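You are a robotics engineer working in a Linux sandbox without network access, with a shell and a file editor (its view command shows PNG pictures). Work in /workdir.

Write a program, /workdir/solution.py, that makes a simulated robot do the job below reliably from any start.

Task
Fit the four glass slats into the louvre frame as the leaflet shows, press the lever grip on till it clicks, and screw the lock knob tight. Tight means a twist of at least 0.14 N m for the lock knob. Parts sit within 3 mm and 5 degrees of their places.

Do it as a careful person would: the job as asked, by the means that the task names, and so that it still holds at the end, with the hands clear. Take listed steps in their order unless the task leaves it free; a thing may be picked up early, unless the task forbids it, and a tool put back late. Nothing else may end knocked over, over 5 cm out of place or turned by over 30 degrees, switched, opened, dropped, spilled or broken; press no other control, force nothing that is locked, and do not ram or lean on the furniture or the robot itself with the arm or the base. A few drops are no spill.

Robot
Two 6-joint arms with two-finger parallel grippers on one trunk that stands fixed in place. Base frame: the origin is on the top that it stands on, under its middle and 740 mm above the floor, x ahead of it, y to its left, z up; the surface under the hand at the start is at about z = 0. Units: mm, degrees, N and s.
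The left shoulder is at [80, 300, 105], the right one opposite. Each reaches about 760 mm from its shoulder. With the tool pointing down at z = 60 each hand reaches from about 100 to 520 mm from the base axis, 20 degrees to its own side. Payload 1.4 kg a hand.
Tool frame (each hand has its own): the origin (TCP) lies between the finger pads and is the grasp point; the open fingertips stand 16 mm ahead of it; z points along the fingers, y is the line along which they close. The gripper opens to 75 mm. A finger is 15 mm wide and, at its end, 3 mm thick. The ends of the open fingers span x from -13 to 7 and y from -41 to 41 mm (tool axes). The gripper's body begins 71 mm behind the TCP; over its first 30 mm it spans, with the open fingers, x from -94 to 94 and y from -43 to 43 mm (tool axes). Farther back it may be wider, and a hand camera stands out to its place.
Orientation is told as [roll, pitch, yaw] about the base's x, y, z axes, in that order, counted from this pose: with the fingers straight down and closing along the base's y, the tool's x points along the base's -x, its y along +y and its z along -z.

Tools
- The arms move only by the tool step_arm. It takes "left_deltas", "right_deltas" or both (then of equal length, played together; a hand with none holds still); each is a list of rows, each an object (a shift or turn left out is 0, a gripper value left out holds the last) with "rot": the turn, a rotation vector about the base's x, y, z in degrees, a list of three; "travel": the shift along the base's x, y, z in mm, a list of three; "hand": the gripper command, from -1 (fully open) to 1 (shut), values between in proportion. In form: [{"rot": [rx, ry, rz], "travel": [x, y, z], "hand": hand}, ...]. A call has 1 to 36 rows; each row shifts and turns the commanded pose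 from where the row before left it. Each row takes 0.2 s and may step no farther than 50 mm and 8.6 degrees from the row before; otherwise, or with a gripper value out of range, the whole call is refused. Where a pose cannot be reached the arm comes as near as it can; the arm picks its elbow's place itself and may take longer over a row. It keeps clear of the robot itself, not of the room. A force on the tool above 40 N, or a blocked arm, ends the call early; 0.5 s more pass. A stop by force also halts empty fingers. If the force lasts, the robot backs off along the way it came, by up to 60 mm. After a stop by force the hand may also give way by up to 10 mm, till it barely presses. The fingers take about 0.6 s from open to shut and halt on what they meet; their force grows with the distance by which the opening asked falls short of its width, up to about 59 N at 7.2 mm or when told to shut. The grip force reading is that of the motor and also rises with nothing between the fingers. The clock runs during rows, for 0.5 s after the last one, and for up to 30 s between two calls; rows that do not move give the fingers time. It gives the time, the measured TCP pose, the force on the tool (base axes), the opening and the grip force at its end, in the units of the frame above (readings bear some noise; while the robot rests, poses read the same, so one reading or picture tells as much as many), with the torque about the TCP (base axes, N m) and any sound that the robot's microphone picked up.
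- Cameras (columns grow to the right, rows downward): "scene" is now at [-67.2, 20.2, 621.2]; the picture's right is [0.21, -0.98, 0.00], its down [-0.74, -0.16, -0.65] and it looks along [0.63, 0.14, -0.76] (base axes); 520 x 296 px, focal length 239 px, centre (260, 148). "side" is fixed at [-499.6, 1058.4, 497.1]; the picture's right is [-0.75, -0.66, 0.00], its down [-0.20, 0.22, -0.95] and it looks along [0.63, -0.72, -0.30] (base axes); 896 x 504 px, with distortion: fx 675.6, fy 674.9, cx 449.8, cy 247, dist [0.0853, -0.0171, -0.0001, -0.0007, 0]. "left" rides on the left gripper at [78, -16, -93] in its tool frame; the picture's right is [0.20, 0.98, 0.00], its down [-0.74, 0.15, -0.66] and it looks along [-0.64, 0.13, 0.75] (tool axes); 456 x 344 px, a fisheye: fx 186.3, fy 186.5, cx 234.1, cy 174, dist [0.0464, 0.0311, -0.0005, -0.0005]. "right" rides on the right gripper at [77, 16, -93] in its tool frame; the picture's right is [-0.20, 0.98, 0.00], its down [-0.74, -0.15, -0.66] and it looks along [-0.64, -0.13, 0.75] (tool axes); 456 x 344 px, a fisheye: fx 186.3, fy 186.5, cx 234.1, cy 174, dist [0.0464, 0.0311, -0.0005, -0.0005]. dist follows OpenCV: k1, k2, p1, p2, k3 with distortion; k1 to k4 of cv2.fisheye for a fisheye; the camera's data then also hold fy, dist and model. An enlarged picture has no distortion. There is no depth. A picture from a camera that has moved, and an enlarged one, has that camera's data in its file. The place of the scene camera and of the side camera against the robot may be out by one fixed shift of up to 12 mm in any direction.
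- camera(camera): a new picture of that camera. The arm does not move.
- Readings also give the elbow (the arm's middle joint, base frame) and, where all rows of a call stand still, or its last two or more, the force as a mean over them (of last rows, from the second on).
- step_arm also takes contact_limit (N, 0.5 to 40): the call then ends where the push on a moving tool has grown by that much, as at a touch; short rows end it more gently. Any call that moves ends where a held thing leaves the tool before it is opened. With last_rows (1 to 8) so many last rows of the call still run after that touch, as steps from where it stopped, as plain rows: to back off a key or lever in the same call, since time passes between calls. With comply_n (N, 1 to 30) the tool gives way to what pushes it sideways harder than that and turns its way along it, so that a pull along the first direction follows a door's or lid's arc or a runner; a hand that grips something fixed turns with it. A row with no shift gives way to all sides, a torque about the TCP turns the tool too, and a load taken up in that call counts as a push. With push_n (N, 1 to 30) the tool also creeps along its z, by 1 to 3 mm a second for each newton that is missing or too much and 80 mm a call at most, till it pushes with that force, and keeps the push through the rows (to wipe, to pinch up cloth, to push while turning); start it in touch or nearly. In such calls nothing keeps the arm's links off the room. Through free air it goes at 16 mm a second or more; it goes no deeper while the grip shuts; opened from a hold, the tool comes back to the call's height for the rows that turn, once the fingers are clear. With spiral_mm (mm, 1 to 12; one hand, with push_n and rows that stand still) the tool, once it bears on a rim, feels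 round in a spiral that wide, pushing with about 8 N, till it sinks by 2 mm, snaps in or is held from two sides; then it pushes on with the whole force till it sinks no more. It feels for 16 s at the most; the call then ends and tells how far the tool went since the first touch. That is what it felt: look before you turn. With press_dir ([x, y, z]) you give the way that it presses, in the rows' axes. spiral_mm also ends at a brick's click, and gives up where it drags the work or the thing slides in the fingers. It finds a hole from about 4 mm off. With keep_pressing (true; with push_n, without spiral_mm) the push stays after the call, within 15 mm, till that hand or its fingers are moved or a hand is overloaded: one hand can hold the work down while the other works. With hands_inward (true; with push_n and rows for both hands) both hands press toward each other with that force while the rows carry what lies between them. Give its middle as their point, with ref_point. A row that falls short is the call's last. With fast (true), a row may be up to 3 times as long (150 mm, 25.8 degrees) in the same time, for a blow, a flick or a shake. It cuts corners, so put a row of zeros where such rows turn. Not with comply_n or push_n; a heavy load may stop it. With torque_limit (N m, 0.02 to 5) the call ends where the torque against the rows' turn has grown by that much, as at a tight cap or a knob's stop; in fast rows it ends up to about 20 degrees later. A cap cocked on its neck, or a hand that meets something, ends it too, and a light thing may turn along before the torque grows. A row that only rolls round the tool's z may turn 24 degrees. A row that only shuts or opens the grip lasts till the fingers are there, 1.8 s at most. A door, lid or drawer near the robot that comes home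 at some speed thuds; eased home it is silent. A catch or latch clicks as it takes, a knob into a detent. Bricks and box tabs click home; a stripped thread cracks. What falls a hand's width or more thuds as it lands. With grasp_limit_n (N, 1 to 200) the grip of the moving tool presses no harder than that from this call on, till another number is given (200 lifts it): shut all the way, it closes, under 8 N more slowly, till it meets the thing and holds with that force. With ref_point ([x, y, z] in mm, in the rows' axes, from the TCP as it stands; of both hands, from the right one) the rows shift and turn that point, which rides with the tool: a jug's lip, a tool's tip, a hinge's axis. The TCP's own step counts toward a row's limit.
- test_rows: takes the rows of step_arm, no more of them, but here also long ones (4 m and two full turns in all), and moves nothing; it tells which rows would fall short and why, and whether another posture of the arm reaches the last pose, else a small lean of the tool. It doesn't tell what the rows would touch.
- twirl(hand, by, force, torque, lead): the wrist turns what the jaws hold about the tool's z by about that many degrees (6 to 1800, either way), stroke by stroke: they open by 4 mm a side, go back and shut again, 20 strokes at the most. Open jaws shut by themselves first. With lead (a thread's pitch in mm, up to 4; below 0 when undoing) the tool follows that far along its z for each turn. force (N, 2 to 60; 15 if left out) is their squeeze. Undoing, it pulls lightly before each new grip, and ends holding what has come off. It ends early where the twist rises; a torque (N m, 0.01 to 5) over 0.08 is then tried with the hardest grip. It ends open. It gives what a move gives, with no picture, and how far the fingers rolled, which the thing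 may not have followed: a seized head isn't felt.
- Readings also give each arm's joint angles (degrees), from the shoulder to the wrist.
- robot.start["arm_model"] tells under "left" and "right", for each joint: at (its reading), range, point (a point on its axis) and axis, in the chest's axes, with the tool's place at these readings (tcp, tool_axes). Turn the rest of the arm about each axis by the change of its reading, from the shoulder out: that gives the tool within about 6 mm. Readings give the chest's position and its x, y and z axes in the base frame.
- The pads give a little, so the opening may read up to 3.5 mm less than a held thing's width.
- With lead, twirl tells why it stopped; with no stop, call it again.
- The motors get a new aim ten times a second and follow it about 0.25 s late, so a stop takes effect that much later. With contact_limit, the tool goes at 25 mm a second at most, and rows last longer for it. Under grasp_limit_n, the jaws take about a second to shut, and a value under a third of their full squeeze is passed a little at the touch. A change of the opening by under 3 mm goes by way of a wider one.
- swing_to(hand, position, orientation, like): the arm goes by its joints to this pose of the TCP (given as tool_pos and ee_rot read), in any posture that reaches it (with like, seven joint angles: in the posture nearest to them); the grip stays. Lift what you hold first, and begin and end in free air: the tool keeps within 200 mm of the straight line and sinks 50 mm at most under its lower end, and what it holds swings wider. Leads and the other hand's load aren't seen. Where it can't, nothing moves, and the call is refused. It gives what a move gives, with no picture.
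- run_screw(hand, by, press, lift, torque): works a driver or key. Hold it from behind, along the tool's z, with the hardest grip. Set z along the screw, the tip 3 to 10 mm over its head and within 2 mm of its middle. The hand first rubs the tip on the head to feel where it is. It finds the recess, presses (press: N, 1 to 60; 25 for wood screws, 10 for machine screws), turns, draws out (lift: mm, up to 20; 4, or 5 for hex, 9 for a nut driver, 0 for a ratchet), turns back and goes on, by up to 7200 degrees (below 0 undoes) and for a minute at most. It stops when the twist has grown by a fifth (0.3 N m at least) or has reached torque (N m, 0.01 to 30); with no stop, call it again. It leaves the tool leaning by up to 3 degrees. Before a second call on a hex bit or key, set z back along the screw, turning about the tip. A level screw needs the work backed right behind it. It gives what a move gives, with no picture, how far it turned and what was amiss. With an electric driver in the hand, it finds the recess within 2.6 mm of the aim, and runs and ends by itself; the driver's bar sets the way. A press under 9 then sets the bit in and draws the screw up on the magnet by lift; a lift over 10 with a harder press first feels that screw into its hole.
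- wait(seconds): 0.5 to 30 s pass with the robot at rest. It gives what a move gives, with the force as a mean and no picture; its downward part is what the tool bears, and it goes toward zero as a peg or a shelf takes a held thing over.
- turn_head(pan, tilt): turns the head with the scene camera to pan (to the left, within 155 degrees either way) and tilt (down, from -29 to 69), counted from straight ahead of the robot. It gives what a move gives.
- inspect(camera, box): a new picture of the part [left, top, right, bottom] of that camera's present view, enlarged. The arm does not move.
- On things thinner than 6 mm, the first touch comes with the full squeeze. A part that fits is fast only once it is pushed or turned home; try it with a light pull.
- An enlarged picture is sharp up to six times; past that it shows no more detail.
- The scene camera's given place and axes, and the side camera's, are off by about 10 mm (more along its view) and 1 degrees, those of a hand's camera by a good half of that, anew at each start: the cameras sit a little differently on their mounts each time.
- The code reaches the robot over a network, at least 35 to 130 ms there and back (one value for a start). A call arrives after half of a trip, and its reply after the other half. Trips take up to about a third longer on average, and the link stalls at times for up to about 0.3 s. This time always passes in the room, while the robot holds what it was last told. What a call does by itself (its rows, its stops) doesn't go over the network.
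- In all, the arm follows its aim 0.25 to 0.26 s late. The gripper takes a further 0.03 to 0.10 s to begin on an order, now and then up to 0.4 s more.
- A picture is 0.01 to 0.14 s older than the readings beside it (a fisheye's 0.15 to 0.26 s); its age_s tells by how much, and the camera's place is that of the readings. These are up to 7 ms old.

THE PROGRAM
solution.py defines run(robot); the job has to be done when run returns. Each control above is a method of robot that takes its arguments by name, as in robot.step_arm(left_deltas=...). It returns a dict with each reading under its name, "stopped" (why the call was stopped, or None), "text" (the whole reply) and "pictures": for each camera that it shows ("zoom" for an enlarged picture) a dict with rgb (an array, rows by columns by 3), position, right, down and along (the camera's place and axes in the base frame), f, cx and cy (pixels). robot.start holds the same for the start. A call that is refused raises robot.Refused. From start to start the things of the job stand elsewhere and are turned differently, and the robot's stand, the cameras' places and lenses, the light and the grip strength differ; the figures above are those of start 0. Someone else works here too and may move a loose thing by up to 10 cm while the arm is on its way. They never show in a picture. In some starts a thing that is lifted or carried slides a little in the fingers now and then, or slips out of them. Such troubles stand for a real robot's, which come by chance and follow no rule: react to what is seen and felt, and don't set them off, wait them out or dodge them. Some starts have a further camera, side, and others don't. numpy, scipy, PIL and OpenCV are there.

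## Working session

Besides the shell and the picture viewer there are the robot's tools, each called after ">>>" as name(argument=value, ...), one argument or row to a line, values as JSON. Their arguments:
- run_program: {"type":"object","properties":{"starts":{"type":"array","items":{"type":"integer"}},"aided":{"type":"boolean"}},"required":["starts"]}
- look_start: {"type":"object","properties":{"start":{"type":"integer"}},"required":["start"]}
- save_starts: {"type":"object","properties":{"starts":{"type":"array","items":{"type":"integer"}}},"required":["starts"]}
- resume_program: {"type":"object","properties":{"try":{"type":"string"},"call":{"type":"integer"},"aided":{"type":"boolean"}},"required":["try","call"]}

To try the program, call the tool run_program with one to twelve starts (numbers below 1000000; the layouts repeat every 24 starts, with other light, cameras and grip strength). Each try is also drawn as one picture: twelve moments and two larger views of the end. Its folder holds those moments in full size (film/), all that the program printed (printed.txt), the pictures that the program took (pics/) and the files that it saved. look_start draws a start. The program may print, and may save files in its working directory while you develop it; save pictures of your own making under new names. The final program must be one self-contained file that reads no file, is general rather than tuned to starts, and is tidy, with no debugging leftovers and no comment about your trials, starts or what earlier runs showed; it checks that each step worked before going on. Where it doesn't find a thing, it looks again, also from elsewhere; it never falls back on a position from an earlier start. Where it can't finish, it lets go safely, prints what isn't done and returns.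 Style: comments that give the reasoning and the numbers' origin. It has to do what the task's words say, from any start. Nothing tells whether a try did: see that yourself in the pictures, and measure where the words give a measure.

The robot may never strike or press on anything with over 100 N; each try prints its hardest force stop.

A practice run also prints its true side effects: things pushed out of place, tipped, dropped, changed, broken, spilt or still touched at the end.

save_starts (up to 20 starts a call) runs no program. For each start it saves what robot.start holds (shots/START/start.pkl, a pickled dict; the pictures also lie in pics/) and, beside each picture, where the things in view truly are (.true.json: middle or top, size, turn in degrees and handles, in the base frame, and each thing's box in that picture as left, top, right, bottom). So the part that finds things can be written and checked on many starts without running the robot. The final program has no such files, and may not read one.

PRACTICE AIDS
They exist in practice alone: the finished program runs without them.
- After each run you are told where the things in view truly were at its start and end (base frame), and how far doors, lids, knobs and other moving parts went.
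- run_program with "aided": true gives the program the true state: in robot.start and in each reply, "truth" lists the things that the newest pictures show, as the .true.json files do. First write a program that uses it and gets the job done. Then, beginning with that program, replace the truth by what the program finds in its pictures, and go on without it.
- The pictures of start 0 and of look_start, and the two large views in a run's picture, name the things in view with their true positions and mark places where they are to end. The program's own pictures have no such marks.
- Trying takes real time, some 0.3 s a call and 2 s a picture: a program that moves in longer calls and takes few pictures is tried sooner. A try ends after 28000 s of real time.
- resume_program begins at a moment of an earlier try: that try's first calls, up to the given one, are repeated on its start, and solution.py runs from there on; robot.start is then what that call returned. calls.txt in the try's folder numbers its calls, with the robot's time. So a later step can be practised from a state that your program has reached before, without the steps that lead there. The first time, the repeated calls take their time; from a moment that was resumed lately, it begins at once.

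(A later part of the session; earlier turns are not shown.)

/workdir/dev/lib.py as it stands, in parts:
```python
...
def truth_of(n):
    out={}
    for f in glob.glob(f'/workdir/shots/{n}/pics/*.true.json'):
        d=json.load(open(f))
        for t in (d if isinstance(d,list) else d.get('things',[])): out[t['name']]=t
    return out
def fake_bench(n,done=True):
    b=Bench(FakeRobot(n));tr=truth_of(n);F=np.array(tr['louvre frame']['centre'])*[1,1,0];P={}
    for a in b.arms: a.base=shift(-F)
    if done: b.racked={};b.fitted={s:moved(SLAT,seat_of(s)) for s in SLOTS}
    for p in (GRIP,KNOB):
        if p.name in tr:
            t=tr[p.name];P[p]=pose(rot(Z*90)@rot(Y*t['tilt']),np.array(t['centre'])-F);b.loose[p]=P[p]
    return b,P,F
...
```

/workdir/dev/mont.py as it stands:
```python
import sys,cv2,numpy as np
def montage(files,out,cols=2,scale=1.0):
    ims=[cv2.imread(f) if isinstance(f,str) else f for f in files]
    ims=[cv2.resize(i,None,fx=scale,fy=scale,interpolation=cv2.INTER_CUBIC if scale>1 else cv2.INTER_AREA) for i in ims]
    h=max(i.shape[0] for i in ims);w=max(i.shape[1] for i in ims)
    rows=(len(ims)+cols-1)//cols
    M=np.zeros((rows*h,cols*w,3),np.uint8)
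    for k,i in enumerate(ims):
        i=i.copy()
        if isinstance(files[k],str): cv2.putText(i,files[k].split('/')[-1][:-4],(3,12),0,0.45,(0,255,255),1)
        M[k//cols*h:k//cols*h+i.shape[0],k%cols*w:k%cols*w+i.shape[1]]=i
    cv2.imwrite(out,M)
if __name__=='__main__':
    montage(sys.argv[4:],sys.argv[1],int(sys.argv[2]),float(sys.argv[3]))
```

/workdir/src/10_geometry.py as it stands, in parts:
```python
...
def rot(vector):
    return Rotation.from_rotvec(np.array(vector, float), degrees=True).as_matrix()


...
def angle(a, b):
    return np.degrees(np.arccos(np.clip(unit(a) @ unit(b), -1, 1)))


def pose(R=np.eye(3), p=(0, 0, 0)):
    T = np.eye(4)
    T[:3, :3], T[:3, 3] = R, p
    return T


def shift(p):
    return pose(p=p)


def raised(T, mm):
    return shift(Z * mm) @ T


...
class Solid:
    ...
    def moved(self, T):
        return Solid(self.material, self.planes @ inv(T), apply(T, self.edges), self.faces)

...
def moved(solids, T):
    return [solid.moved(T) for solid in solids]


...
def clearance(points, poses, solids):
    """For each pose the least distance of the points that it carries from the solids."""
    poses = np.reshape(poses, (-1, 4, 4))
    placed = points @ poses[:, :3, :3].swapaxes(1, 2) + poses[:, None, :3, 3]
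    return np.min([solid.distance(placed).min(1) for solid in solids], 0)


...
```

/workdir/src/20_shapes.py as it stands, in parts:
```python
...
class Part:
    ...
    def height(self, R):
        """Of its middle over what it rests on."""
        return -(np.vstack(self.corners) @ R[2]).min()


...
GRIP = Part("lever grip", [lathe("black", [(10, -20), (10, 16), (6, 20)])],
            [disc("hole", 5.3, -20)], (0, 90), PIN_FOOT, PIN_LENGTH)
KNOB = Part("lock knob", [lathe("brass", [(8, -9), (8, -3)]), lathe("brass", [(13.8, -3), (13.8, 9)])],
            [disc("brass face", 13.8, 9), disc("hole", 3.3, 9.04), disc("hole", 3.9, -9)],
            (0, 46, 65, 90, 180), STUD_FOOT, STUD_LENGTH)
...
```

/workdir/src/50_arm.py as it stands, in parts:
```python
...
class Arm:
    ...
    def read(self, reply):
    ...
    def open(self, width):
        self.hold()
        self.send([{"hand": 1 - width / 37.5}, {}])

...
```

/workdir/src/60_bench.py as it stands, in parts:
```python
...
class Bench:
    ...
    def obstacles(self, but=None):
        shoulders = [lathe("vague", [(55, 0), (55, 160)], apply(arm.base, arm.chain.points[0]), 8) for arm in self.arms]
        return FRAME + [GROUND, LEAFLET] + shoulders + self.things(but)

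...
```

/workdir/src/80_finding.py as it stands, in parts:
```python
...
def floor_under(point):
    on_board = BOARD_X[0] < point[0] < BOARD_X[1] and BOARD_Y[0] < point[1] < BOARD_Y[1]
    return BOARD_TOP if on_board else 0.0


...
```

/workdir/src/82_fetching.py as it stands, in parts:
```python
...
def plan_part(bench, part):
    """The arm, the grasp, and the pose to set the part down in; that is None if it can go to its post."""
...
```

```bash
cd /workdir; cat src/82_fetching.py src/84_fastening.py src/90_run.py
```

```text
# ---------------------------------------------------------------- fetching grip and knob

PINCH = shift(Z * 10)  # where a part's axis crosses the pads, in tool axes: 6 mm from their tips
HOVER = 45  # a hand this far over its grasp clears either part
# How the tool may lean against the part's axis at the post. The arm doesn't get high enough for the
# grip without some lean; the knob is turned about the tool's own axis.
WORKING_LEANS = {GRIP: (20, 30, 10, 45, 55, 60), KNOB: (0,)}
GRASP_HEIGHT = 3  # the middle of the knob's lobes, and near the grip's centre of gravity


def opening_for(part):
    return 2 * part.radius + 16


def grasps_round(lean, height=GRASP_HEIGHT):
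    """Tool poses in a part's axes, from all headings."""
    return np.array([tool_pose(Z * height, lean, yaw) @ inv(PINCH) for yaw in range(0, 360, 10)])


def easiest(arm, part, poses, rise, obstacles):
    """The index of the tool pose that leaves most room, there and that much higher; None if none does."""
    poses = np.array([poses, raised(np.array(poses), rise)])
    q = arm.joints_for(poses).reshape(2, -1, 6)
    spare = arm.leeway(q).min(0)
    usable = np.flatnonzero((spare > 0) & (abs(poses[0, :, 2, 1]) < 0.2))  # the fingers close about level
    if not len(usable):
        return None
    hull = arm.hull(opening_for(part))
    floor = ("board", "table") if floor_under(apply(poses[0, 0], PINCH[:3, 3])) else ("table",)
    upright = [solid for solid in obstacles if solid.material not in floor]
    room = np.minimum(clearance(hull, poses[:, usable], upright) - 4,  # only the fingers may come near the floor
                      clearance(hull[hull[:, 2] < -20], poses[:, usable], obstacles) - 8).reshape(2, -1).min(0)
    strain = abs(q[0, usable, 4] - 90) / 10 + abs(q[0, usable, 5]) / 20
    ease_ = np.where(room > 0, np.minimum(room, 12) + np.minimum(spare[usable], 8) - strain, -np.inf)
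    return usable[ease_.argmax()] if room.max() > 0 else None


def plan_grasp(bench, arm, part, T, lean, height=GRASP_HEIGHT, rise=HOVER):
    """The best tool pose, in the axes of the part at T, that has this lean against them; or None."""
    poses = T @ grasps_round(lean, height)
    lowest = (poses[:, 2, :3] @ np.transpose(FINGER_ENDS)).min(1) + poses[:, 2, 3]
    poses[:, 2, 3] += np.clip(floor_under(T[:3, 3]) + 2.5 - lowest, 0, 5)
    posts = FRAME[-4:]  # a part's own post is inside it
    index = easiest(arm, part, poses, rise, [s for s in bench.obstacles(part) if s not in posts])
    return None if index is None else inv(T) @ poses[index]


def plan_post(bench, arm, part, lean):
    """The grasp from the best heading at the post."""
    return plan_grasp(bench, arm, part, part.seat, lean, rise=part.post_length + 12)


def plan_rest(bench, arm, part, grasp, tilt):
    """A free place on the table to set the part down at that tilt, for a better grasp; or None."""
    shoulder = apply(arm.base, arm.chain.points[0])[:2]
    # Beside the board, the frame stays in the camera's view. The arm is at its best 280 mm out.
    spots = [np.array([x, BOARD_Y[1] + gap]) for x in range(-130, 111, 30) for gap in (50, 90)]
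    spots = [s for s in spots if all(norm(s - T[:2, 3]) > 80 for p, T in bench.loose.items() if p is not part)]
    spots.sort(key=lambda s: abs(norm(s - shoulder) - 280) + s[1])
    for spot in spots[:5]:
        R = rot(Y * tilt)
        rests = np.array([pose(rot(Z * yaw) @ R, [*spot, part.height(R)]) for yaw in range(0, 360, 10)])
        if tilt > 20:  # it has to be turned further, so the next grasp should gain 30 degrees
            rests = rests[arm.spare(raised(rests @ grasps_round(tilt - 30)[0], HOVER)) > 0]
        index = easiest(arm, part, rests @ grasp, HOVER, bench.obstacles(part)) if len(rests) else None
        if index is not None:
            return rests[index]


def plan_part(bench, part):
    """The arm, the grasp, and the pose to set the part down in; that is None if it can go to its post."""
    T = bench.loose[part]
    for arm, lean in itertools.product(bench.arms, WORKING_LEANS[part]):
        grasp = plan_grasp(bench, arm, part, T, lean)
        if grasp is not None and plan_post(bench, arm, part, lean) is not None:
            return arm, grasp, None
    # It lies, or stands in a tight place. Held near its top, it can be set down with more lean.
    height = max(part.half - 9, GRASP_HEIGHT)
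    for arm, lean in itertools.product(bench.arms, sorted(range(-40, 181, 5), key=abs)):
        grasp = plan_grasp(bench, arm, part, T, lean, height)
        if grasp is None:
            continue
        # Let go at up to 12 degrees, a part rights itself: the grip topples only at 25, the knob at 35.
        for tilt in sorted(part.tilts + (6, 12)):
            rest = plan_rest(bench, arm, part, grasp, tilt)
            if rest is not None:
                return arm, grasp, rest
    raise Trouble(f"no hand gets at the {part.name}")


def see_near(bench, arm, part, guess, covers):
    """The pose of a part that is about at the guess, or None. covers: ever wider priors, in tool axes."""
    view, scenery = arm.close_up(guess[:3, 3], 34), bench.scenery(arm, part)
    best, found = 0.62, None
    for cover in covers:
        fit = Fit([view], part.looks, guess, in_own_axes(inv(arm.tool) @ guess, cover), scenery, 3)
        log("near", part.name, fit.T[:3, 3], step_between(guess, fit.T), fit.support, fit.count, np.sqrt(np.diag(fit.doubt)), true_of(part.name))  # DBG
        if fit.support > best and fit.count > 20:
            best, found = fit.support + 0.04, fit.T  # a later, wilder try has to be clearly better
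        if best > 0.88:
            break
    # Its spin about its own axis does not show, so it keeps that of the guess.
    return None if found is None else pose(rot(least_turn(guess[:3, 2], found[:3, 2])) @ guess[:3, :3], found[:3, 3])


def see_held_part(bench, arm, part):
    """Look at the frame and at the part in the fingers, and note how it is held."""
    if abs(arm.width - 2 * part.radius) > 4:
        raise Trouble(f"the fingers do not hold the {part.name} by its sides")
    bench.look(arm)
    T = see_near(bench, arm, part, arm.tool @ arm.held,
                 [spread((slide, 0.4, slide), (1, swing, 1)) for slide, swing in ((1, 2), (4, 8), (7, 20))])
    if T is None:
        raise Trouble(f"the {part.name} is not seen in the fingers")
    arm.held = inv(arm.tool) @ T


def reach_for(bench, part):
    """Bring the open fingers round the part, following it if it has moved. Gives the plan."""
    for _ in range(6):
        if part not in bench.loose:
            survey(bench, part)
        planned, (arm, grasp, rest) = bench.loose[part], plan_part(bench, part)
        log("plan", part.name, arm.side, angle(-grasp[:3, 2], Z), arm.joints_for(planned @ grasp)[0], None if rest is None else (rest[:3, 3], angle(rest[:3, 2], Z)))  # DBG
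        bench.ready(arm)
        arm.open(opening_for(part))
        arm.travel(raised(planned @ grasp, HOVER), bench.obstacles())
        arm.settle(raised(planned @ grasp, HOVER), within=2)
        # This is the last look: lower down, the frame or the hand's shadow may hide the part.
        if look_for(bench, arm, part, bench.look(arm)):
            T = bench.loose[part]
            if norm(T[:3, 3] - planned[:3, 3]) < 9 and angle(T[:3, 2], planned[:3, 2]) < 12:
                arm.creep(raised(T @ grasp, HOVER - 10), pace=4, dwell=2)
                arm.settle(T @ grasp, within=1.2)
                return arm, grasp, rest
    raise Trouble(f"the fingers don't get round the {part.name}")


def set_down(bench, arm, part, rest):
    arm.travel(raised(rest, HOVER) @ inv(arm.held), bench.obstacles())
    arm.settle(raised(rest, 12) @ inv(arm.held), within=1.5)
    with contextlib.suppress(Trouble):  # it can be set down unseen too
        see_held_part(bench, arm, part)
    arm.creep(raised(rest, -1) @ inv(arm.held))
    release(arm, opening_for(part), 30)
    bench.loose[part] = rest
    look_for(bench, arm, part, bench.look(arm))


def fetch(bench, part):
    """Get the part into a grasp in which it can go on its post; gives the arm."""
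    for _ in range(5):
        arm, grasp, rest = reach_for(bench, part)
        arm.shut()
        log("width", arm.width, arm.reply[arm.side + "_grip_force"])  # DBG
        bench.source = bench.loose.pop(part)
        middle = apply(inv(arm.tool), bench.source[:3, 3])
        arm.hold(part.body, pose(grasp[:3, :3].T, middle * [1, 0, 1]))  # the pads square it and centre it
        arm.rise(HOVER)
        see_held_part(bench, arm, part)
        if rest is None:
            return arm
        set_down(bench, arm, part, rest)
    raise Trouble(f"the {part.name} can't be stood upright")


def line_up(bench, arm, part):
    """Hold the part 4 mm over its post. Gives its seat as turned to suit the arm."""
    lean = angle(arm.held[:3, 2], -Z)
    grasp = plan_post(bench, arm, part, min(WORKING_LEANS[part], key=lambda planned: abs(planned - lean)))
    if grasp is None:
        raise Trouble(f"the hand does not get the {part.name} to its post in this grasp")
    spin = rotvec((grasp @ arm.held)[:3, :3])
    seat = part.seat @ turn(Z * np.copysign(norm(spin), spin[2]))
    arm.travel(raised(seat, part.post_length + 14) @ inv(arm.held), bench.obstacles())
    for height in (10, 4, 4, 4, 4):
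        above = raised(seat, part.post_length + height)
        arm.settle(above @ inv(arm.held), within=0.6 if height == 4 else 3)
        see_held_part(bench, arm, part)
        off = apply(inv(above) @ arm.tool @ arm.held, -Z * part.half)
        log("off", off[:2], step_between(above, arm.tool @ arm.held))  # DBG
        if height == 4 and norm(off[:2]) < 0.8:
            break
    return seat


# ---------------------------------------------------------------- fastening grip and knob

THREAD, PITCH = 6.0, 1.0  # the knob slides down to 6 mm over its seat; from there an M6 thread takes it
# The twist is read with up to 0.23 N m of the wrist's friction in it, so 0.4 makes sure of the 0.14 asked for.
TIGHT = 0.4
SNUG = 0.19  # while the knob runs freely, the twist reads 0.12 N m at most
LIGHT_GRIP = 24  # N; the pads then slip at about 0.35 N m, before the thread comes to harm


def put_on(bench, part, depth):
    """Fetch the part and slide it down its post till it is that far over its seat. Gives the arm, still holding it."""
    arm = fetch(bench, part)
    arm.heard = ""
    for _ in range(5):
        seat = line_up(bench, arm, part)
        for height in np.linspace(part.post_length - 4, depth - 1, int(part.post_length / 6)):
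            if arm.creep(raised(seat, height) @ inv(arm.held), dwell=3)[2] > 4.5:
                break
        ease_down(arm, 3)
        see_held_part(bench, arm, part)
        mouth = apply(arm.tool @ arm.held, -Z * part.half) - apply(seat, -Z * part.half)
        log("mouth", mouth)  # DBG
        if mouth[2] < (depth + part.post_length) / 2 + 0.5 and norm(mouth[:2]) < 3:
            bench.fitted[part] = moved(part.body, seat)
            arm.hold()
            return arm
        arm.creep(raised(seat, part.post_length + 8) @ inv(arm.held), pace=4, dwell=0)
    raise Trouble(f"the {part.name} does not slide onto its post")


def see_on_post(bench, arm, part, height):
    """The part's offset from its seat; it is expected about that far over it."""
    bench.look(arm)
    bench.fitted.pop(part, None)
    T = see_near(bench, arm, part, raised(part.seat, height), [spread((0.7, 0.7, 2), 0.7), spread((2, 2, 6), 3)])
    if T is None or norm(T[:2, 3] - part.seat[:2, 3]) > 3:
        raise Trouble(f"the {part.name} is not seen on its post")
    bench.fitted[part] = moved(part.body, T)
    return T[:3, 3] - part.seat[:3, 3]


def grasp_on_post(bench, part, height):
    """Take a fresh hold of a part that is on its post; gives the arm."""
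    for arm, lean in itertools.product(bench.arms, WORKING_LEANS[part]):
        grasp = plan_post(bench, arm, part, lean)
        if grasp is not None:
            bench.ready(arm)
            arm.open(opening_for(part))
            arm.travel(raised(part.seat @ grasp, part.post_length + 14), bench.obstacles())
            arm.settle(arm.goal, within=2)
            arm.settle(shift(see_on_post(bench, arm, part, height)) @ part.seat @ grasp, within=1)
            arm.shut()
            return arm
    raise Trouble(f"no hand gets at the {part.name} on its post")


def fit_grip(bench):
    arm = grasp_on_post(bench, GRIP, 3) if GRIP in bench.fitted else put_on(bench, GRIP, 5)
    for force in (4, 8, 12, 18, 25):
        arm.bear(force=-Z * force)
        clicked = "snap" in arm.heard or "click" in arm.heard
        if clicked and force > 4:
            break
    release(arm, opening_for(GRIP), 30)
    if norm(see_on_post(bench, arm, GRIP, 0)) > (3 if clicked else 1.8):
        raise Trouble("the lever grip is not down on its pin")


def stroke_range(bench, arm):
    """The headings between which the hand can go round the knob: half a turn if there is room."""
    middle = arm.facing(STUD_FOOT) * arm.chain.axes[0, 2] + rotvec(arm.base[:3, :3])[2]
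    yaws = middle + np.arange(-90, 91, 5)
    poses = np.array([round_knob(np.zeros(3), yaw) for yaw in yaws])
    free = (arm.spare(poses) > 0) & (clearance(arm.hull(opening_for(KNOB)), poses, bench.obstacles(KNOB)) > 2)
    runs = [run[free[run]] for run in np.split(np.arange(len(yaws)), np.flatnonzero(~free))]
    longest = max(runs, key=len)
    if len(longest) < 7:
        raise Trouble("the hand has no room to turn the lock knob")
    return yaws[longest[-1]], yaws[longest[0]]


def round_knob(offset, yaw):
    """The tool's pose when it holds the knob at that offset from its seat."""
    return shift(offset) @ KNOB.seat @ tool_pose(Z * GRASP_HEIGHT, 0, yaw) @ inv(PINCH)


def swing(arm, offset, start, end, dwell=0):
    yaws = np.r_[np.linspace(start, end, int(abs(end - start) / 5.7) + 2)[1:], [end] * dwell]
    arm.play(arm.joints_for([round_knob(offset, yaw) for yaw in yaws]), tremble=True)


def stroke(arm, offset, first, last):
    """Turn the knob clockwise with a light grip. Gives the heading reached, and whether the knob resists."""
    arm.shut(LIGHT_GRIP)
    # Near its seat the twist is read every 17 degrees: turned much past the stop, the fingers slip off.
    yaws = np.linspace(first, last, int((first - last) / (17 if offset[2] < 2.6 else 91)) + 2)
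    for start, end in zip(yaws, yaws[1:]):
        width = arm.width
        swing(arm, offset, start, end)
        log("stroke", end, offset, arm.force, arm.moment, arm.width, arm.q[5] - arm.wanted[5])  # DBG
        if arm.moment[2] > SNUG or arm.width > width + 0.8:  # slipping pads ride up on its corners
            return end, True
    return last, False


def tighten(arm):
    """Twist ever harder with the full grip; tells whether the knob came to hold the twist."""
    arm.shut()
    held = 0
    for torque in np.linspace(0.5, 1.2, 15):  # about half of it arrives: pads and gears give
        arm.bear(torque=-Z * torque)
        held += arm.moment[2] > TIGHT
        if held == 2 or arm.moment[2] > 1.4 * TIGHT:
            return True
    return False


def fit_knob(bench):
    arm = grasp_on_post(bench, KNOB, THREAD / 2) if KNOB in bench.fitted else put_on(bench, KNOB, THREAD)
    first, last = stroke_range(bench, arm)
    middle, offset = (first + last) / 2, Z * THREAD / 2
    yaw = middle + rotvec(arm.goal[:3, :3] @ round_knob(offset, middle)[:3, :3].T)[2]
    log("strokes", first, last, yaw)  # DBG
    release(arm, opening_for(KNOB), 0)
    snug = False
    for count in range(int(2 * THREAD / PITCH * 360 / (first - last))):
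        if count % 3 == 0 or snug:
            offset = see_on_post(bench, arm, KNOB, offset[2])
        swing(arm, offset, yaw, middle if snug else first, dwell=2)
        if snug:
            arm.settle(round_knob(offset, middle))
            if tighten(arm):
                break
            yaw, snug = middle + rotvec(arm.tool[:3, :3] @ round_knob(offset, middle)[:3, :3].T)[2], False
            arm.bear()
        else:
            offset = offset - Z * min(PITCH * (first - last) / 360, offset[2])
            yaw, snug = stroke(arm, offset, first, last)
        arm.open(opening_for(KNOB))
    else:
        raise Trouble("the lock knob does not come tight")
    release(arm, opening_for(KNOB), 26)
    if norm(see_on_post(bench, arm, KNOB, offset[2])) > 2.8:
        raise Trouble("the lock knob is tight but not down on its seat")


# ---------------------------------------------------------------- the job

def empty_hand(bench, arm):
    """Put what the hand holds back where it was taken from."""
    if arm.body is SLAT:
        set_in(bench, arm, bench.source, RACK_TOP - BOARD_TOP)
        leave_slat(arm, bench.source)
        bench.racked[bench.source[1, 3]] = bench.source
    else:
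        set_down(bench, arm, GRIP if arm.body is GRIP.body else KNOB, bench.source)


def find_lost(bench, arm, body, last):
    """See whether a thing that left the fingers at the pose last has dropped into a place made for it."""
    if body is SLAT:
        name = min(RACK + SLOTS, key=lambda y: abs(y - last[1, 3]))
        place = seat_of(name) if name in SLOTS else shift([0, name, BOARD_TOP + SLAT_HALF[2]])
        if name not in {**bench.racked, **bench.fitted} and see_standing_slat(bench, arm, place, name) is not None:
            if name in SLOTS:
                bench.fitted[name] = moved(SLAT, place)
            else:
                bench.racked[name] = place
        return
    part = GRIP if body is GRIP.body else KNOB
    if norm(last[:2, 3] - part.seat[:2, 3]) < 15:
        see_on_post(bench, arm, part, 5)
    else:
        look_for(bench, arm, part, bench.look(arm))


def recover(bench):
    """After trouble, get the busy hand empty and clear of the work."""
    arm = bench.busy
    if arm is None:
        return
    if arm.body and arm.width > 1:
        return empty_hand(bench, arm)
    body, last = arm.body, arm.tool @ arm.held
    release(arm, np.clip(arm.width + 12, SLAT_OPENING, opening_for(KNOB)), HOVER)
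    if body:
        find_lost(bench, arm, body, last)


def persist(bench, step, *details):
    """Try a step up to five times; tells whether it worked."""
    for _ in range(5):
        try:
            step(bench, *details)
            return True
        except Trouble as trouble:
            print("Trouble:", trouble)
            log("TROUBLE", trouble)  # DBG
        for _ in range(2):
            try:
                recover(bench)
                break
            except Trouble as trouble:
                print("While recovering:", trouble)
                log("TROUBLE recovering", trouble)  # DBG
    return False


def stand_back(bench):
    """Park with an empty hand. What can't be put back is lowered till something bears it."""
    arm = bench.busy
    if arm and arm.body:
        ease_down(arm, 4)
        release(arm, arm.width + 20, HOVER)
    bench.park()


def run(robot):
    bench = Bench(robot)
    steps = [(f"slat {number}", fit_slat, slot) for number, slot in enumerate(SLOTS, 1)]
    steps += [("the lever grip", fit_grip), ("the lock knob", fit_knob)]
    if persist(bench, Bench.begin):
        while steps and persist(bench, *steps[0][1:]):
            steps.pop(0)
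    persist(bench, stand_back)
    print("Not done: " + ", ".join(step[0] for step in steps) if steps else "The louvre is assembled.")
```

```bash
cd /workdir; cat dev/lib.py dev/build.py dev/harness.py; cat /tmp/t3.py; cat dev/sum dev/lg dev/ed.py; ls; ls runs* 2>/dev/null | head -50
```

```text
import glob,json,pickle,sys,time,os
os.environ.setdefault('OMP_NUM_THREADS','1');os.environ.setdefault('OPENBLAS_NUM_THREADS','1')
for _f in sorted(glob.glob('/workdir/src/[1-8]*.py')): exec(compile(open(_f).read(),_f,'exec'))
def log(*a): print(*a)
sys.path.insert(0,'/workdir/dev')
from mont import montage
np.set_printoptions(precision=2,suppress=True,linewidth=220)
def loadpic(f):
    d=json.load(open(f[:-4]+'.json')); d['rgb']=cv2.imread(f)[...,::-1].copy(); return d
def overlay(view,items,scale=2,text=''):
    im=cv2.resize(np.ascontiguousarray(view.rgb[...,::-1]).astype(np.uint8),None,fx=scale,fy=scale,interpolation=cv2.INTER_CUBIC)
    for body,T,others in items:
        o=Outline(view,body,T,list(others),4)
        if len(o.points)<1: continue
        off,lk=o.nearest_edges(2)
        for p,ok in zip(o.pixels,(abs(off)<1.2)&(lk>.15)):
            cv2.circle(im,tuple(np.round(((p+.5)*scale-.5)*16).astype(int)),14,(255,255,0) if ok else (255,0,255),-1,cv2.LINE_AA,4)
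    cv2.putText(im,text,(3,14),0,0.5,(0,255,255),1)
    return im
def rpy(a): return Rotation.from_euler('xyz',a,degrees=True).as_matrix()@DOWN
def mkview(d):
    v=View.__new__(View);v.__dict__.update(d);return v
def bgr(v): return np.ascontiguousarray(v.rgb[...,::-1]).astype(np.uint8)
def mksolids(L): return [Solid(**d) for d in L]
class FakeRobot:
    def __init__(s,n): s.start=pickle.load(open(f'/workdir/shots/{n}/start.pkl','rb'))
def truth_of(n):
    out={}
    for f in glob.glob(f'/workdir/shots/{n}/pics/*.true.json'):
        d=json.load(open(f))
        for t in (d if isinstance(d,list) else d.get('things',[])): out[t['name']]=t
    return out
def fake_bench(n,done=True):
    b=Bench(FakeRobot(n));tr=truth_of(n);F=np.array(tr['louvre frame']['centre'])*[1,1,0];P={}
    for a in b.arms: a.base=shift(-F)
    if done: b.racked={};b.fitted={s:moved(SLAT,seat_of(s)) for s in SLOTS}
    for p in (GRIP,KNOB):
        if p.name in tr:
            t=tr[p.name];P[p]=pose(rot(Z*90)@rot(Y*t['tilt']),np.array(t['centre'])-F);b.loose[p]=P[p]
    return b,P,F
def true_of(*n): return ''
import glob,sys,re,time,shutil
s=''.join(open(f).read() for f in sorted(glob.glob('/workdir/src/*.py')))
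if 'final' in sys.argv: s=''.join(l for l in s.splitlines(True) if '# DBG' not in l)
else:
    for f in sys.argv[1:]: s+='\n'+open(f).read()
    s+=open('/workdir/dev/harness.py').read()
compile(s,'s','exec');open('/workdir/solution.py','w').write(s)
n=max(int(d.split('/')[-1][:3]) for d in glob.glob('/workdir/runs/[0-9]*'))+1
open('/workdir/dev/versions/%03d.py'%n,'w').write(s);print('built for run',n,len(s.splitlines()),'lines')


# ======== development harness
import pickle, os, traceback, time as _time
np.set_printoptions(precision=2, suppress=True, linewidth=250)
_S = {'n': 0, 't': 0, 'fit': 0, 'lines': [], 'rec': [], 'truth': {}, 'dir': '.', 'echo': False}
def log(*a):
    s = '%d %.0fs f%d ' % (_S['n'], _S['t'], _S['fit']) + ' '.join('%.2f' % x if isinstance(x, (float, np.floating)) else str(np.array(x)) if isinstance(x, list) else str(x) for x in a)
    _S['lines'].append(s)
    if _S['echo']: print(s)
def true_of(name, near=None):
    t = _S['truth']
    if near is not None:
        L = [np.array(x['centre']) - np.array(t['louvre frame']['centre']) * [1, 1, 0] for x in _S.get('all', []) if x['name'] == name and 'louvre frame' in t]
        return 'ERR %s' % (near - min(L, key=lambda p: norm(p - near))).round(1) if L else ''
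    if name not in t or 'louvre frame' not in t: return ''
    return 'TRUE %s tilt %s yaw %s' % (np.array(t[name]['centre']) - np.array(t['louvre frame']['centre']) * [1, 1, 0], t[name].get('tilt'), t[name].get('yaw'))
_fit = Fit.__init__
def _overlay(self, *a, **k):
    _fit(self, *a, **k); _S['fit'] += 1
    if not _S.get('draw'): return
    lo, hi = _S['draw']
    if not lo <= _S['fit'] <= hi: return
    for n, view in enumerate(self.views):
        sc = 1.5
        im = cv2.resize(np.ascontiguousarray(view.rgb[..., ::-1]).astype(np.uint8), None, fx=sc, fy=sc, interpolation=cv2.INTER_CUBIC)
        o = Outline(view, self.body, self.T, self.others, 5)
        if len(o.points):
            off, lk = o.nearest_edges(2)
            for p, ok in zip(o.pixels, (abs(off) < 1.2) & (lk > .15)):
                cv2.circle(im, tuple(np.round(((p + .5) * sc - .5) * 16).astype(int)), 14, (255, 255, 0) if ok else (255, 0, 255), -1, cv2.LINE_AA, 4)
        cv2.putText(im, 'call %d sup %.2f' % (_S['n'], self.support), (120, 14), 0, .5, (0, 255, 255), 1)
        cv2.imwrite('%s/f%03d%s.png' % (_S['dir'], _S['fit'], 'bcd'[n - 1] if n else ''), im)
Fit.__init__ = _overlay
class _Rec:
    def __init__(s, r):
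        s._r = r; s.start = r.start; s.Refused = r.Refused; s._keep('start', {}, r.start)
    def _keep(s, name, k, r):
        d = dict(r)
        d['pictures'] = {c: {**p, 'rgb': cv2.imencode('.png', np.asarray(p['rgb'], np.uint8))[1]} for c, p in (r.get('pictures') or {}).items()}
        _S['rec'].append((name, k, d))
    def __getattr__(s, name):
        def call(**k):
            r = getattr(s._r, name)(**k); _S['n'] += 1; _S['t'] = r.get('time', _S['t'])
            if not _S['echo']: s._keep(name, k, r)
            _S['all'] = r.get('truth') or []
            for t in r.get('truth') or []: _S['truth'][t['name']] = t
            odd = [l for l in r['text'].split('\n') if not l.startswith(('time', 'left_', 'right_', 'chest', 'head pan', 'left joints', 'right joints'))]
            if odd and name not in ('camera', 'inspect'): log('TEXT', name, ' | '.join(odd))
            return r
        return call
_run = run
def run(robot):
    try:
        _run(_Rec(robot))
    except Exception:
        log(traceback.format_exc()); print('EXC at call', _S['n'], traceback.format_exc()[-250:])
    finally:
        if not _S['echo']:
            open('log.txt', 'w').write('\n'.join(_S['lines']) + '\n'); pickle.dump(_S['rec'], open('rec.pkl', 'wb'))
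exec(open('/workdir/dev/lib.py').read())
def log(*a): L.append(a)
for n in range(24):
    b,P,F=fake_bench(n);a=b.arms[0];L=[];out=[]
    t0=time.time()
    for p in (GRIP,KNOB):
        for k in range(5):
            try: arm,g,rest=plan_part(b,p)
            except Trouble as e: out.append(str(e));break
            out.append('%s %s l%d %s'%(p.name[-4:],arm.side[0],round(angle(-g[:3,2],Z)),'' if rest is None else '->(%d,%d) t%d'%(*rest[:2,3],round(angle(rest[:3,2],Z)))))
            if rest is None: break
            b.loose[p]=rest if angle(rest[:3,2],Z)>20 else shift([*rest[:2,3],p.half])
        del b.loose[p];b.fitted[p]=moved(p.body,p.seat)
    print(n,F[:2],out,np.array(stroke_range(b,a)),'%.1f'%(time.time()-t0))
#!/bin/bash
for d in /workdir/runs/$1_*; do echo "== ${d##*_}: $(grep -v '^Trouble\|^While' $d/printed.txt | tail -1 | cut -c1-100)"; grep -h 'TROUBLE\|heard: [^s]\|Error' $d/log.txt | cut -c1-${3:-130} | head -${2:-8}; done
#!/bin/bash
# lg run_start pattern tail
grep -e "${2:-.}" /workdir/runs/$1/log.txt | grep -v '^ \|^Trace' | sed 's/np.float64//g; s/\[ */[/g; s/ *\]/]/g' | tr -s ' ' | cut -c1-${4:-200} | tail -${3:-1000}
def sub(f,*pairs):
    f='/workdir/src/'+f if not f.startswith('/') else f
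    import glob
    f=glob.glob(f+'*')[0]
    s=open(f).read()
    for a,b in pairs:
        assert s.count(a)==1,(f,a,s.count(a))
        s=s.replace(a,b)
    open(f,'w').write(s)
dev
pics
runs
shots
solution.py
src
start0
003_start0
004_start1
005_start0
006_start0
007_start0
008_start1
008_start11
008_start4
008_start5
009_start10
009_start14
009_start2
010_start2
010_start6
011_start3
011_start7
012_start2
012_start4
013_start2
013_start4
014_start2
014_start4
015_start2
016_start0
016_start1
016_start10
016_start11
016_start19
016_start24
016_start25
016_start5
016_start7
016_start8
017_start2
018_start2
019_start48
019_start49
019_start52
019_start53
019_start54
019_start55
019_start58
019_start59
019_start61
019_start62
019_start67
020_start48
020_start55
021_start55
022_start53
```

```bash
cd /workdir; dev/lg 026_start96 'seen\|plan\|TROUBLE\|rest ' 20 220; python3 - <<'E'
exec(open('/workdir/dev/lib.py').read())
for n in range(24):
    tr=truth_of(n);F=np.array(tr['louvre frame']['centre'])*[1,1,0]
    print(n,F[:2],[(np.array(tr[k]['centre'])-F,tr[k]['tilt'],tr[k].get('yaw')) if k in tr else None for k in ('lever grip','lock knob')])
E
```

```text
95 257s f43 plan right -40.00 50.00 [142.51 133.12 68.51 92.73] [16.49 25.88 22.21 32.87] 26.00
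108 293s f52 plan right -40.00 50.00 [143.54 133.74 68.3 92.49] [15.46 25.26 21.78 31.48] 26.00
187 491s f99 rest lever grip [-115.17 328.83 10.] [-0. -1. 0.] -> [-114.62 327.82 9.93] [-0. -1. -0.] 0.94 60
187 491s f100 rest lever grip [-114.75 331.78 10.] [0. 1. 0.] -> [-114.65 331.48 9.99] [-0.01 1. 0.03] 0.95 78
187 491s f101 rest lever grip [-119.08 326.55 20.] [0. 0. 1.] -> [-121.17 327.88 20.02] [-0. 0. 1.] 0.21 15
187 491s f101 seen lever grip [-114.65 331.48 9.99] 88.04 TRUE [-115. 330. 10.] tilt 89 yaw 179.0
188 491s f102 rest lock knob [-47.08 322.5 12.01] [0.25 0.68 0.69] -> [-46.4 323.58 12.3] [0.37 0.77 0.52] 1.00 73
188 491s f103 rest lock knob [-47.95 321.63 13.77] [0.31 0.85 0.42] -> [-47.19 322.77 13.94] [0.37 0.76 0.53] 1.00 70
188 491s f104 rest lock knob [-48.37 324.02 13.8] [0.34 -0.94 0.] -> [-49.35 322.49 13.74] [0.33 -0.94 -0.05] 0.33 34
188 491s f105 rest lock knob [-45.36 322.37 13.8] [-0.17 0.98 0.] -> [-43.69 324.42 13.97] [-0.14 0.99 -0.07] 0.42 41
188 491s f105 seen lock knob [-46.4 323.58 12.3] 58.43 TRUE [-47. 322. 13.] tilt 58 yaw -47.0
188 491s f105 plan lever grip left 60.00 [-64.56 36. 92.21 72.07 72.11 15.32] None
193 502s f108 rest lever grip [-115.32 330.52 10.] [0. 1. 0.] -> [-114.53 331.42 10.03] [-0. 1. 0.03] 0.92 92
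193 502s f109 rest lever grip [-115.17 329.71 10.] [-0. -1. 0.] -> [-114.5 329.73 10.01] [0. -1. 0.] 0.72 73
193 502s f109 seen lever grip [-114.53 331.42 10.03] 88.21 TRUE [-115. 330. 10.] tilt 89 yaw 179.0
224 569s f119 TROUBLE no hand gets at the lock knob
227 578s f119 TROUBLE no hand gets at the lock knob
230 587s f119 TROUBLE no hand gets at the lock knob
233 596s f119 TROUBLE no hand gets at the lock knob
236 605s f119 TROUBLE no hand gets at the lock knob
0 [365. 190.] [(array([-115.,  330.,   10.]), 89, 179.0), (array([-47., 322.,  13.]), 60, -46.0)]
1 [365. 190.] [(array([ 16., 254.,  32.]), 0, -115.0), (array([ 72., 326.,  13.]), 90, -179.0)]
2 [365. 190.] [(array([-54., 332.,  20.]), 0, 42.0), (array([-79., 282.,  21.]), 0, 57.0)]
3 [365. 190.] [(array([-113.,  265.,   32.]), 0, -158.0), (array([-19., 329.,   9.]), 0, -40.0)]
4 [315. 290.] [(array([-120.,  274.,   32.]), 0, 35.0), (array([ 23., 231.,  21.]), 0, -21.0)]
5 [365.  90.] [(array([-27., 325.,  20.]), 0, 159.0), (array([-88., 337.,   9.]), 0, 122.0)]
6 [315. 140.] [(array([-90., 337.,  20.]), 0, -4.0), (array([ 48., 353.,   9.]), 0, -56.0)]
7 [315. 190.] [(array([ 83., 330.,  10.]), 89, -178.0), (array([109., 253.,  21.]), 0, -136.0)]
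8 [315. 240.] [(array([ -4., 330.,  10.]), 89, -3.0), (array([ 54., 328.,   9.]), 0, 138.0)]
9 [315. 240.] [(array([ 86., 335.,  20.]), 0, -35.0), (array([-70., 285.,  21.]), 0, -103.0)]
10 [365. 290.] [(array([-89., 332.,  20.]), 0, -42.0), (array([ -2., 345.,   9.]), 0, 121.0)]
11 [315.  90.] [(array([ 90., 328.,  20.]), 0, -179.0), (array([-120.,  265.,   21.]), 0, -49.0)]
12 [365. 190.] [(array([-137.,  244.,   32.]), 0, -9.0), (array([-13., 349.,   9.]), 0, -52.0)]
13 [365. 140.] [(array([ 10., 291.,  32.]), 0, 16.0), (array([ 62., 328.,   9.]), 0, 74.0)]
14 [365.  90.] [(array([-40., 235.,  32.]), 0, -33.0), (array([ 63., 354.,   9.]), 0, -34.0)]
15 [365. 190.] [(array([-32., 255.,  32.]), 0, -125.0), (array([ 34., 358.,   9.]), 0, 23.0)]
16 [365. 190.] [(array([-54., 332.,  10.]), 89, 2.0), (array([ 53., 354.,   9.]), 0, -7.0)]
17 [315. 140.] [(array([-20., 273.,  32.]), 0, 117.0), (array([104., 304.,  21.]), 0, -139.0)]
18 [315. 190.] [(array([-131.,  257.,   32.]), 0, -29.0), (array([ 89., 274.,  21.]), 0, -104.0)]
19 [365. 140.] [(array([-97., 222.,  32.]), 0, 103.0), (array([-122.,  299.,   21.]), 0, -162.0)]
20 [365. 190.] [(array([-57., 256.,  32.]), 0, 10.0), (array([ 68., 330.,   9.]), 0, 179.0)]
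21 [365. 190.] [(array([-106.,  222.,   32.]), 0, -108.0), (array([ 23., 333.,   9.]), 0, -123.0)]
22 [365. 240.] [(array([-112.,  289.,   32.]), 0, -167.0), (array([ 14., 340.,   9.]), 0, -156.0)]
23 [365. 190.] [(array([ 15., 322.,  20.]), 0, -112.0), (array([ -2., 236.,  21.]), 0, -152.0)]
```

```bash
cd /workdir; cat > dev/stress.py <<'E'
exec(open('/workdir/dev/lib.py').read())
def log(*a): pass
rng=np.random.default_rng(int(sys.argv[1]));N=int(sys.argv[2]);mode=sys.argv[3] if len(sys.argv)>3 else 'near'
bad=0
for k in range(N):
    n=int(rng.integers(24))
    b,P,F=fake_bench(n)
    p=(GRIP,KNOB)[k%2]
    if p is KNOB: del b.loose[GRIP];b.fitted[GRIP]=moved(GRIP.body,GRIP.seat)
    while True:
        tilt=rng.choice([90,90,90,0] if p is GRIP else [0,46,58,65,90,180]);h=rng.uniform(0,360)
        xy=np.array([rng.uniform(-170,130),rng.uniform(215,400)]) if mode=='near' else np.array([rng.uniform(-230,-130),rng.uniform(-150,250)]) if mode=='front' else np.array([rng.uniform(-140,120),rng.uniform(318,335)])
        R=rot(Z*h*(tilt%180>0))@rot(Y*tilt);T=pose(R,[*xy,floor_under(xy)+p.height(R)])
        pts=np.vstack(p.corners)
        if clearance(pts,raised(T,0.5),b.obstacles(p))[0]>0: break
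    b.loose[p]=T;out=[];t0=time.time();ok=False
    for j in range(5):
        try: arm,g,rest=plan_part(b,p)[:3]
        except Trouble as e: out.append('NONE');break
        out.append('%s l%d %s'%(arm.side[0],round(angle(-g[:3,2],Z)),'' if rest is None else '->(%d,%d) t%d'%(*rest[:2,3],round(angle(rest[:3,2],Z)))))
        if rest is None: ok=True;break
        b.loose[p]=rest if angle(rest[:3,2],Z)>20 else shift([*rest[:2,3],p.half])
    bad+=not ok
    if not ok or len(out)>3 or time.time()-t0>15: print('OK ' if ok else 'BAD',n,F[:2],p.name[-4:],xy.round(),tilt,round(h),out,'%.1f'%(time.time()-t0),flush=True)
print('bad',bad,'of',N)
E
(timeout 500 python3 dev/stress.py 0 80 near > /tmp/s0.txt 2>&1 &) ; timeout 500 python3 dev/stress.py 1 60 front > /tmp/s1.txt 2>&1; sleep 5; cat /tmp/s0.txt /tmp/s1.txt
```

```text
BAD 19 [365. 140.] knob [ 75. 216.] 65 337 ['NONE'] 2.7
BAD 20 [365. 190.] grip [ 31. 335.] 90 45 ['NONE'] 3.0
BAD 14 [365.  90.] grip [ 37. 287.] 90 234 ['NONE'] 2.2
BAD 16 [365. 190.] knob [-12. 272.] 180 260 ['l l150 ->(-130,400) t180', 'l l145 ->(-130,360) t180', 'l l145 ->(-130,360) t180', 'l l145 ->(-130,360) t180', 'l l145 ->(-130,360) t180'] 10.5
BAD 21 [365. 190.] knob [-101.  225.] 180 287 ['l l160 ->(-130,360) t180', 'l l145 ->(-130,360) t180', 'l l145 ->(-130,360) t180', 'l l145 ->(-130,360) t180', 'l l145 ->(-130,360) t180'] 10.5
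BAD 18 [315. 190.] knob [-138.  331.] 180 131 ['l l150 ->(-130,360) t180', 'l l145 ->(-130,360) t180', 'l l145 ->(-130,360) t180', 'l l145 ->(-130,360) t180', 'l l145 ->(-130,360) t180'] 8.6
BAD 18 [315. 190.] knob [ 49. 387.] 180 41 ['l l145 ->(-130,360) t180', 'l l145 ->(-130,360) t180', 'l l145 ->(-130,360) t180', 'l l145 ->(-130,360) t180', 'l l145 ->(-130,360) t180'] 7.5
BAD 22 [365. 240.] grip [ 50. 329.] 90 15 ['NONE'] 2.1
BAD 13 [365. 140.] knob [-84. 323.] 46 45 ['NONE'] 1.8
BAD 9 [315. 240.] grip [  8. 372.] 90 199 ['NONE'] 1.8
BAD 12 [365. 190.] knob [113. 238.] 46 253 ['NONE'] 1.8
BAD 13 [365. 140.] knob [ 88. 261.] 180 269 ['l l145 ->(-130,360) t180', 'l l145 ->(-100,360) t180', 'l l145 ->(-100,360) t180', 'l l145 ->(-100,360) t180', 'l l145 ->(-100,360) t180'] 6.3
BAD 13 [365. 140.] grip [ 44. 246.] 90 241 ['NONE'] 1.8
BAD 16 [365. 190.] knob [-13. 231.] 90 189 ['NONE'] 1.7
BAD 23 [365. 190.] knob [-74. 250.] 90 212 ['NONE'] 1.5
BAD 8 [315. 240.] grip [-32. 309.] 90 256 ['NONE'] 1.8
BAD 6 [315. 140.] knob [-26. 366.] 180 288 ['l l145 ->(-70,360) t180', 'l l145 ->(-70,360) t180', 'l l145 ->(-70,360) t180', 'l l145 ->(-70,360) t180', 'l l145 ->(-70,360) t180'] 6.2
BAD 10 [365. 290.] knob [ 86. 241.] 46 268 ['NONE'] 1.9
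BAD 23 [365. 190.] knob [-25. 381.] 180 203 ['l l145 ->(-130,360) t180', 'l l145 ->(-130,360) t180', 'l l145 ->(-130,360) t180', 'l l145 ->(-130,360) t180', 'l l145 ->(-130,360) t180'] 7.2
BAD 22 [365. 240.] grip [-72. 247.] 90 251 ['NONE'] 2.2
BAD 8 [315. 240.] grip [ -3. 256.] 90 284 ['NONE'] 2.6
BAD 13 [365. 140.] grip [ 39. 240.] 90 212 ['NONE'] 2.5
BAD 10 [365. 290.] grip [-202.   44.] 90 270 ['NONE'] 1.6
BAD 6 [315. 140.] knob [-214.  238.] 180 100 ['l l145 ->(-130,360) t180', 'l l145 ->(-70,360) t180', 'l l145 ->(-70,360) t180', 'l l145 ->(-70,360) t180', 'l l145 ->(-70,360) t180'] 5.8
BAD 10 [365. 290.] grip [-226.   61.] 90 330 ['NONE'] 2.1
BAD 14 [365.  90.] knob [-166.  191.] 180 22 ['NONE'] 2.1
BAD 11 [315.  90.] grip [-146.   54.] 90 94 ['NONE'] 2.3
BAD 14 [365.  90.] knob [-215.  178.] 90 271 ['NONE'] 1.8
BAD 12 [365. 190.] grip [-211.  171.] 90 283 ['NONE'] 2.0
BAD 6 [315. 140.] knob [-182.  208.] 180 54 ['NONE'] 2.1
BAD 23 [365. 190.] grip [-228.  119.] 0 212 ['NONE'] 2.5
BAD 10 [365. 290.] knob [-141.  114.] 58 298 ['NONE'] 2.5
BAD 22 [365. 240.] grip [-209.  183.] 90 277 ['NONE'] 2.0
BAD 0 [365. 190.] grip [-176.  -71.] 90 123 ['NONE'] 3.3
BAD 19 [365. 140.] knob [-204. -121.] 90 88 ['NONE'] 10.5
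BAD 6 [315. 140.] knob [-146.  141.] 58 211 ['NONE'] 1.5
BAD 1 [365. 190.] knob [-199.  -25.] 46 102 ['NONE'] 7.6
BAD 22 [365. 240.] grip [-222.   45.] 0 180 ['NONE'] 1.6
BAD 13 [365. 140.] knob [-179.  164.] 46 48 ['NONE'] 2.8
BAD 2 [365. 190.] knob [-200.  189.] 180 145 ['l l160 ->(-130,360) t180', 'l l145 ->(-130,360) t180', 'l l145 ->(-130,360) t180', 'l l145 ->(-130,360) t180', 'l l145 ->(-130,360) t180'] 8.2
BAD 8 [315. 240.] knob [-139. -143.] 180 75 ['NONE'] 2.3
BAD 18 [315. 190.] grip [-204.  190.] 90 360 ['NONE'] 2.3
BAD 5 [365.  90.] knob [-167.   -5.] 65 290 ['NONE'] 1.7
BAD 23 [365. 190.] knob [-208.   75.] 58 46 ['NONE'] 1.4
BAD 3 [365. 190.] grip [-169.  195.] 90 285 ['NONE'] 1.6
BAD 4 [315. 290.] knob [-201.  163.] 90 217 ['NONE'] 1.5
BAD 18 [315. 190.] grip [-163.   78.] 0 67 ['NONE'] 2.5
BAD 7 [315. 190.] grip [-194. -113.] 90 43 ['NONE'] 3.9
BAD 21 [365. 190.] knob [-204.  -35.] 65 94 ['NONE'] 7.0
BAD 15 [365. 190.] grip [-165.   93.] 90 267 ['NONE'] 1.5
BAD 10 [365. 290.] knob [-222.  -63.] 46 7 ['NONE'] 2.2
BAD 9 [315. 240.] grip [-147. -125.] 90 8 ['NONE'] 2.4
BAD 6 [315. 140.] knob [-196.  200.] 180 139 ['NONE'] 1.4
BAD 3 [365. 190.] grip [-219.   36.] 90 42 ['NONE'] 3.9
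BAD 10 [365. 290.] grip [-180.   20.] 90 201 ['NONE'] 1.7
BAD 19 [365. 140.] knob [-184.  185.] 65 348 ['NONE'] 1.5
BAD 13 [365. 140.] grip [-174.   98.] 90 139 ['NONE'] 1.8
BAD 9 [315. 240.] knob [-135.  110.] 46 144 ['NONE'] 1.6
bad 36 of 60
```

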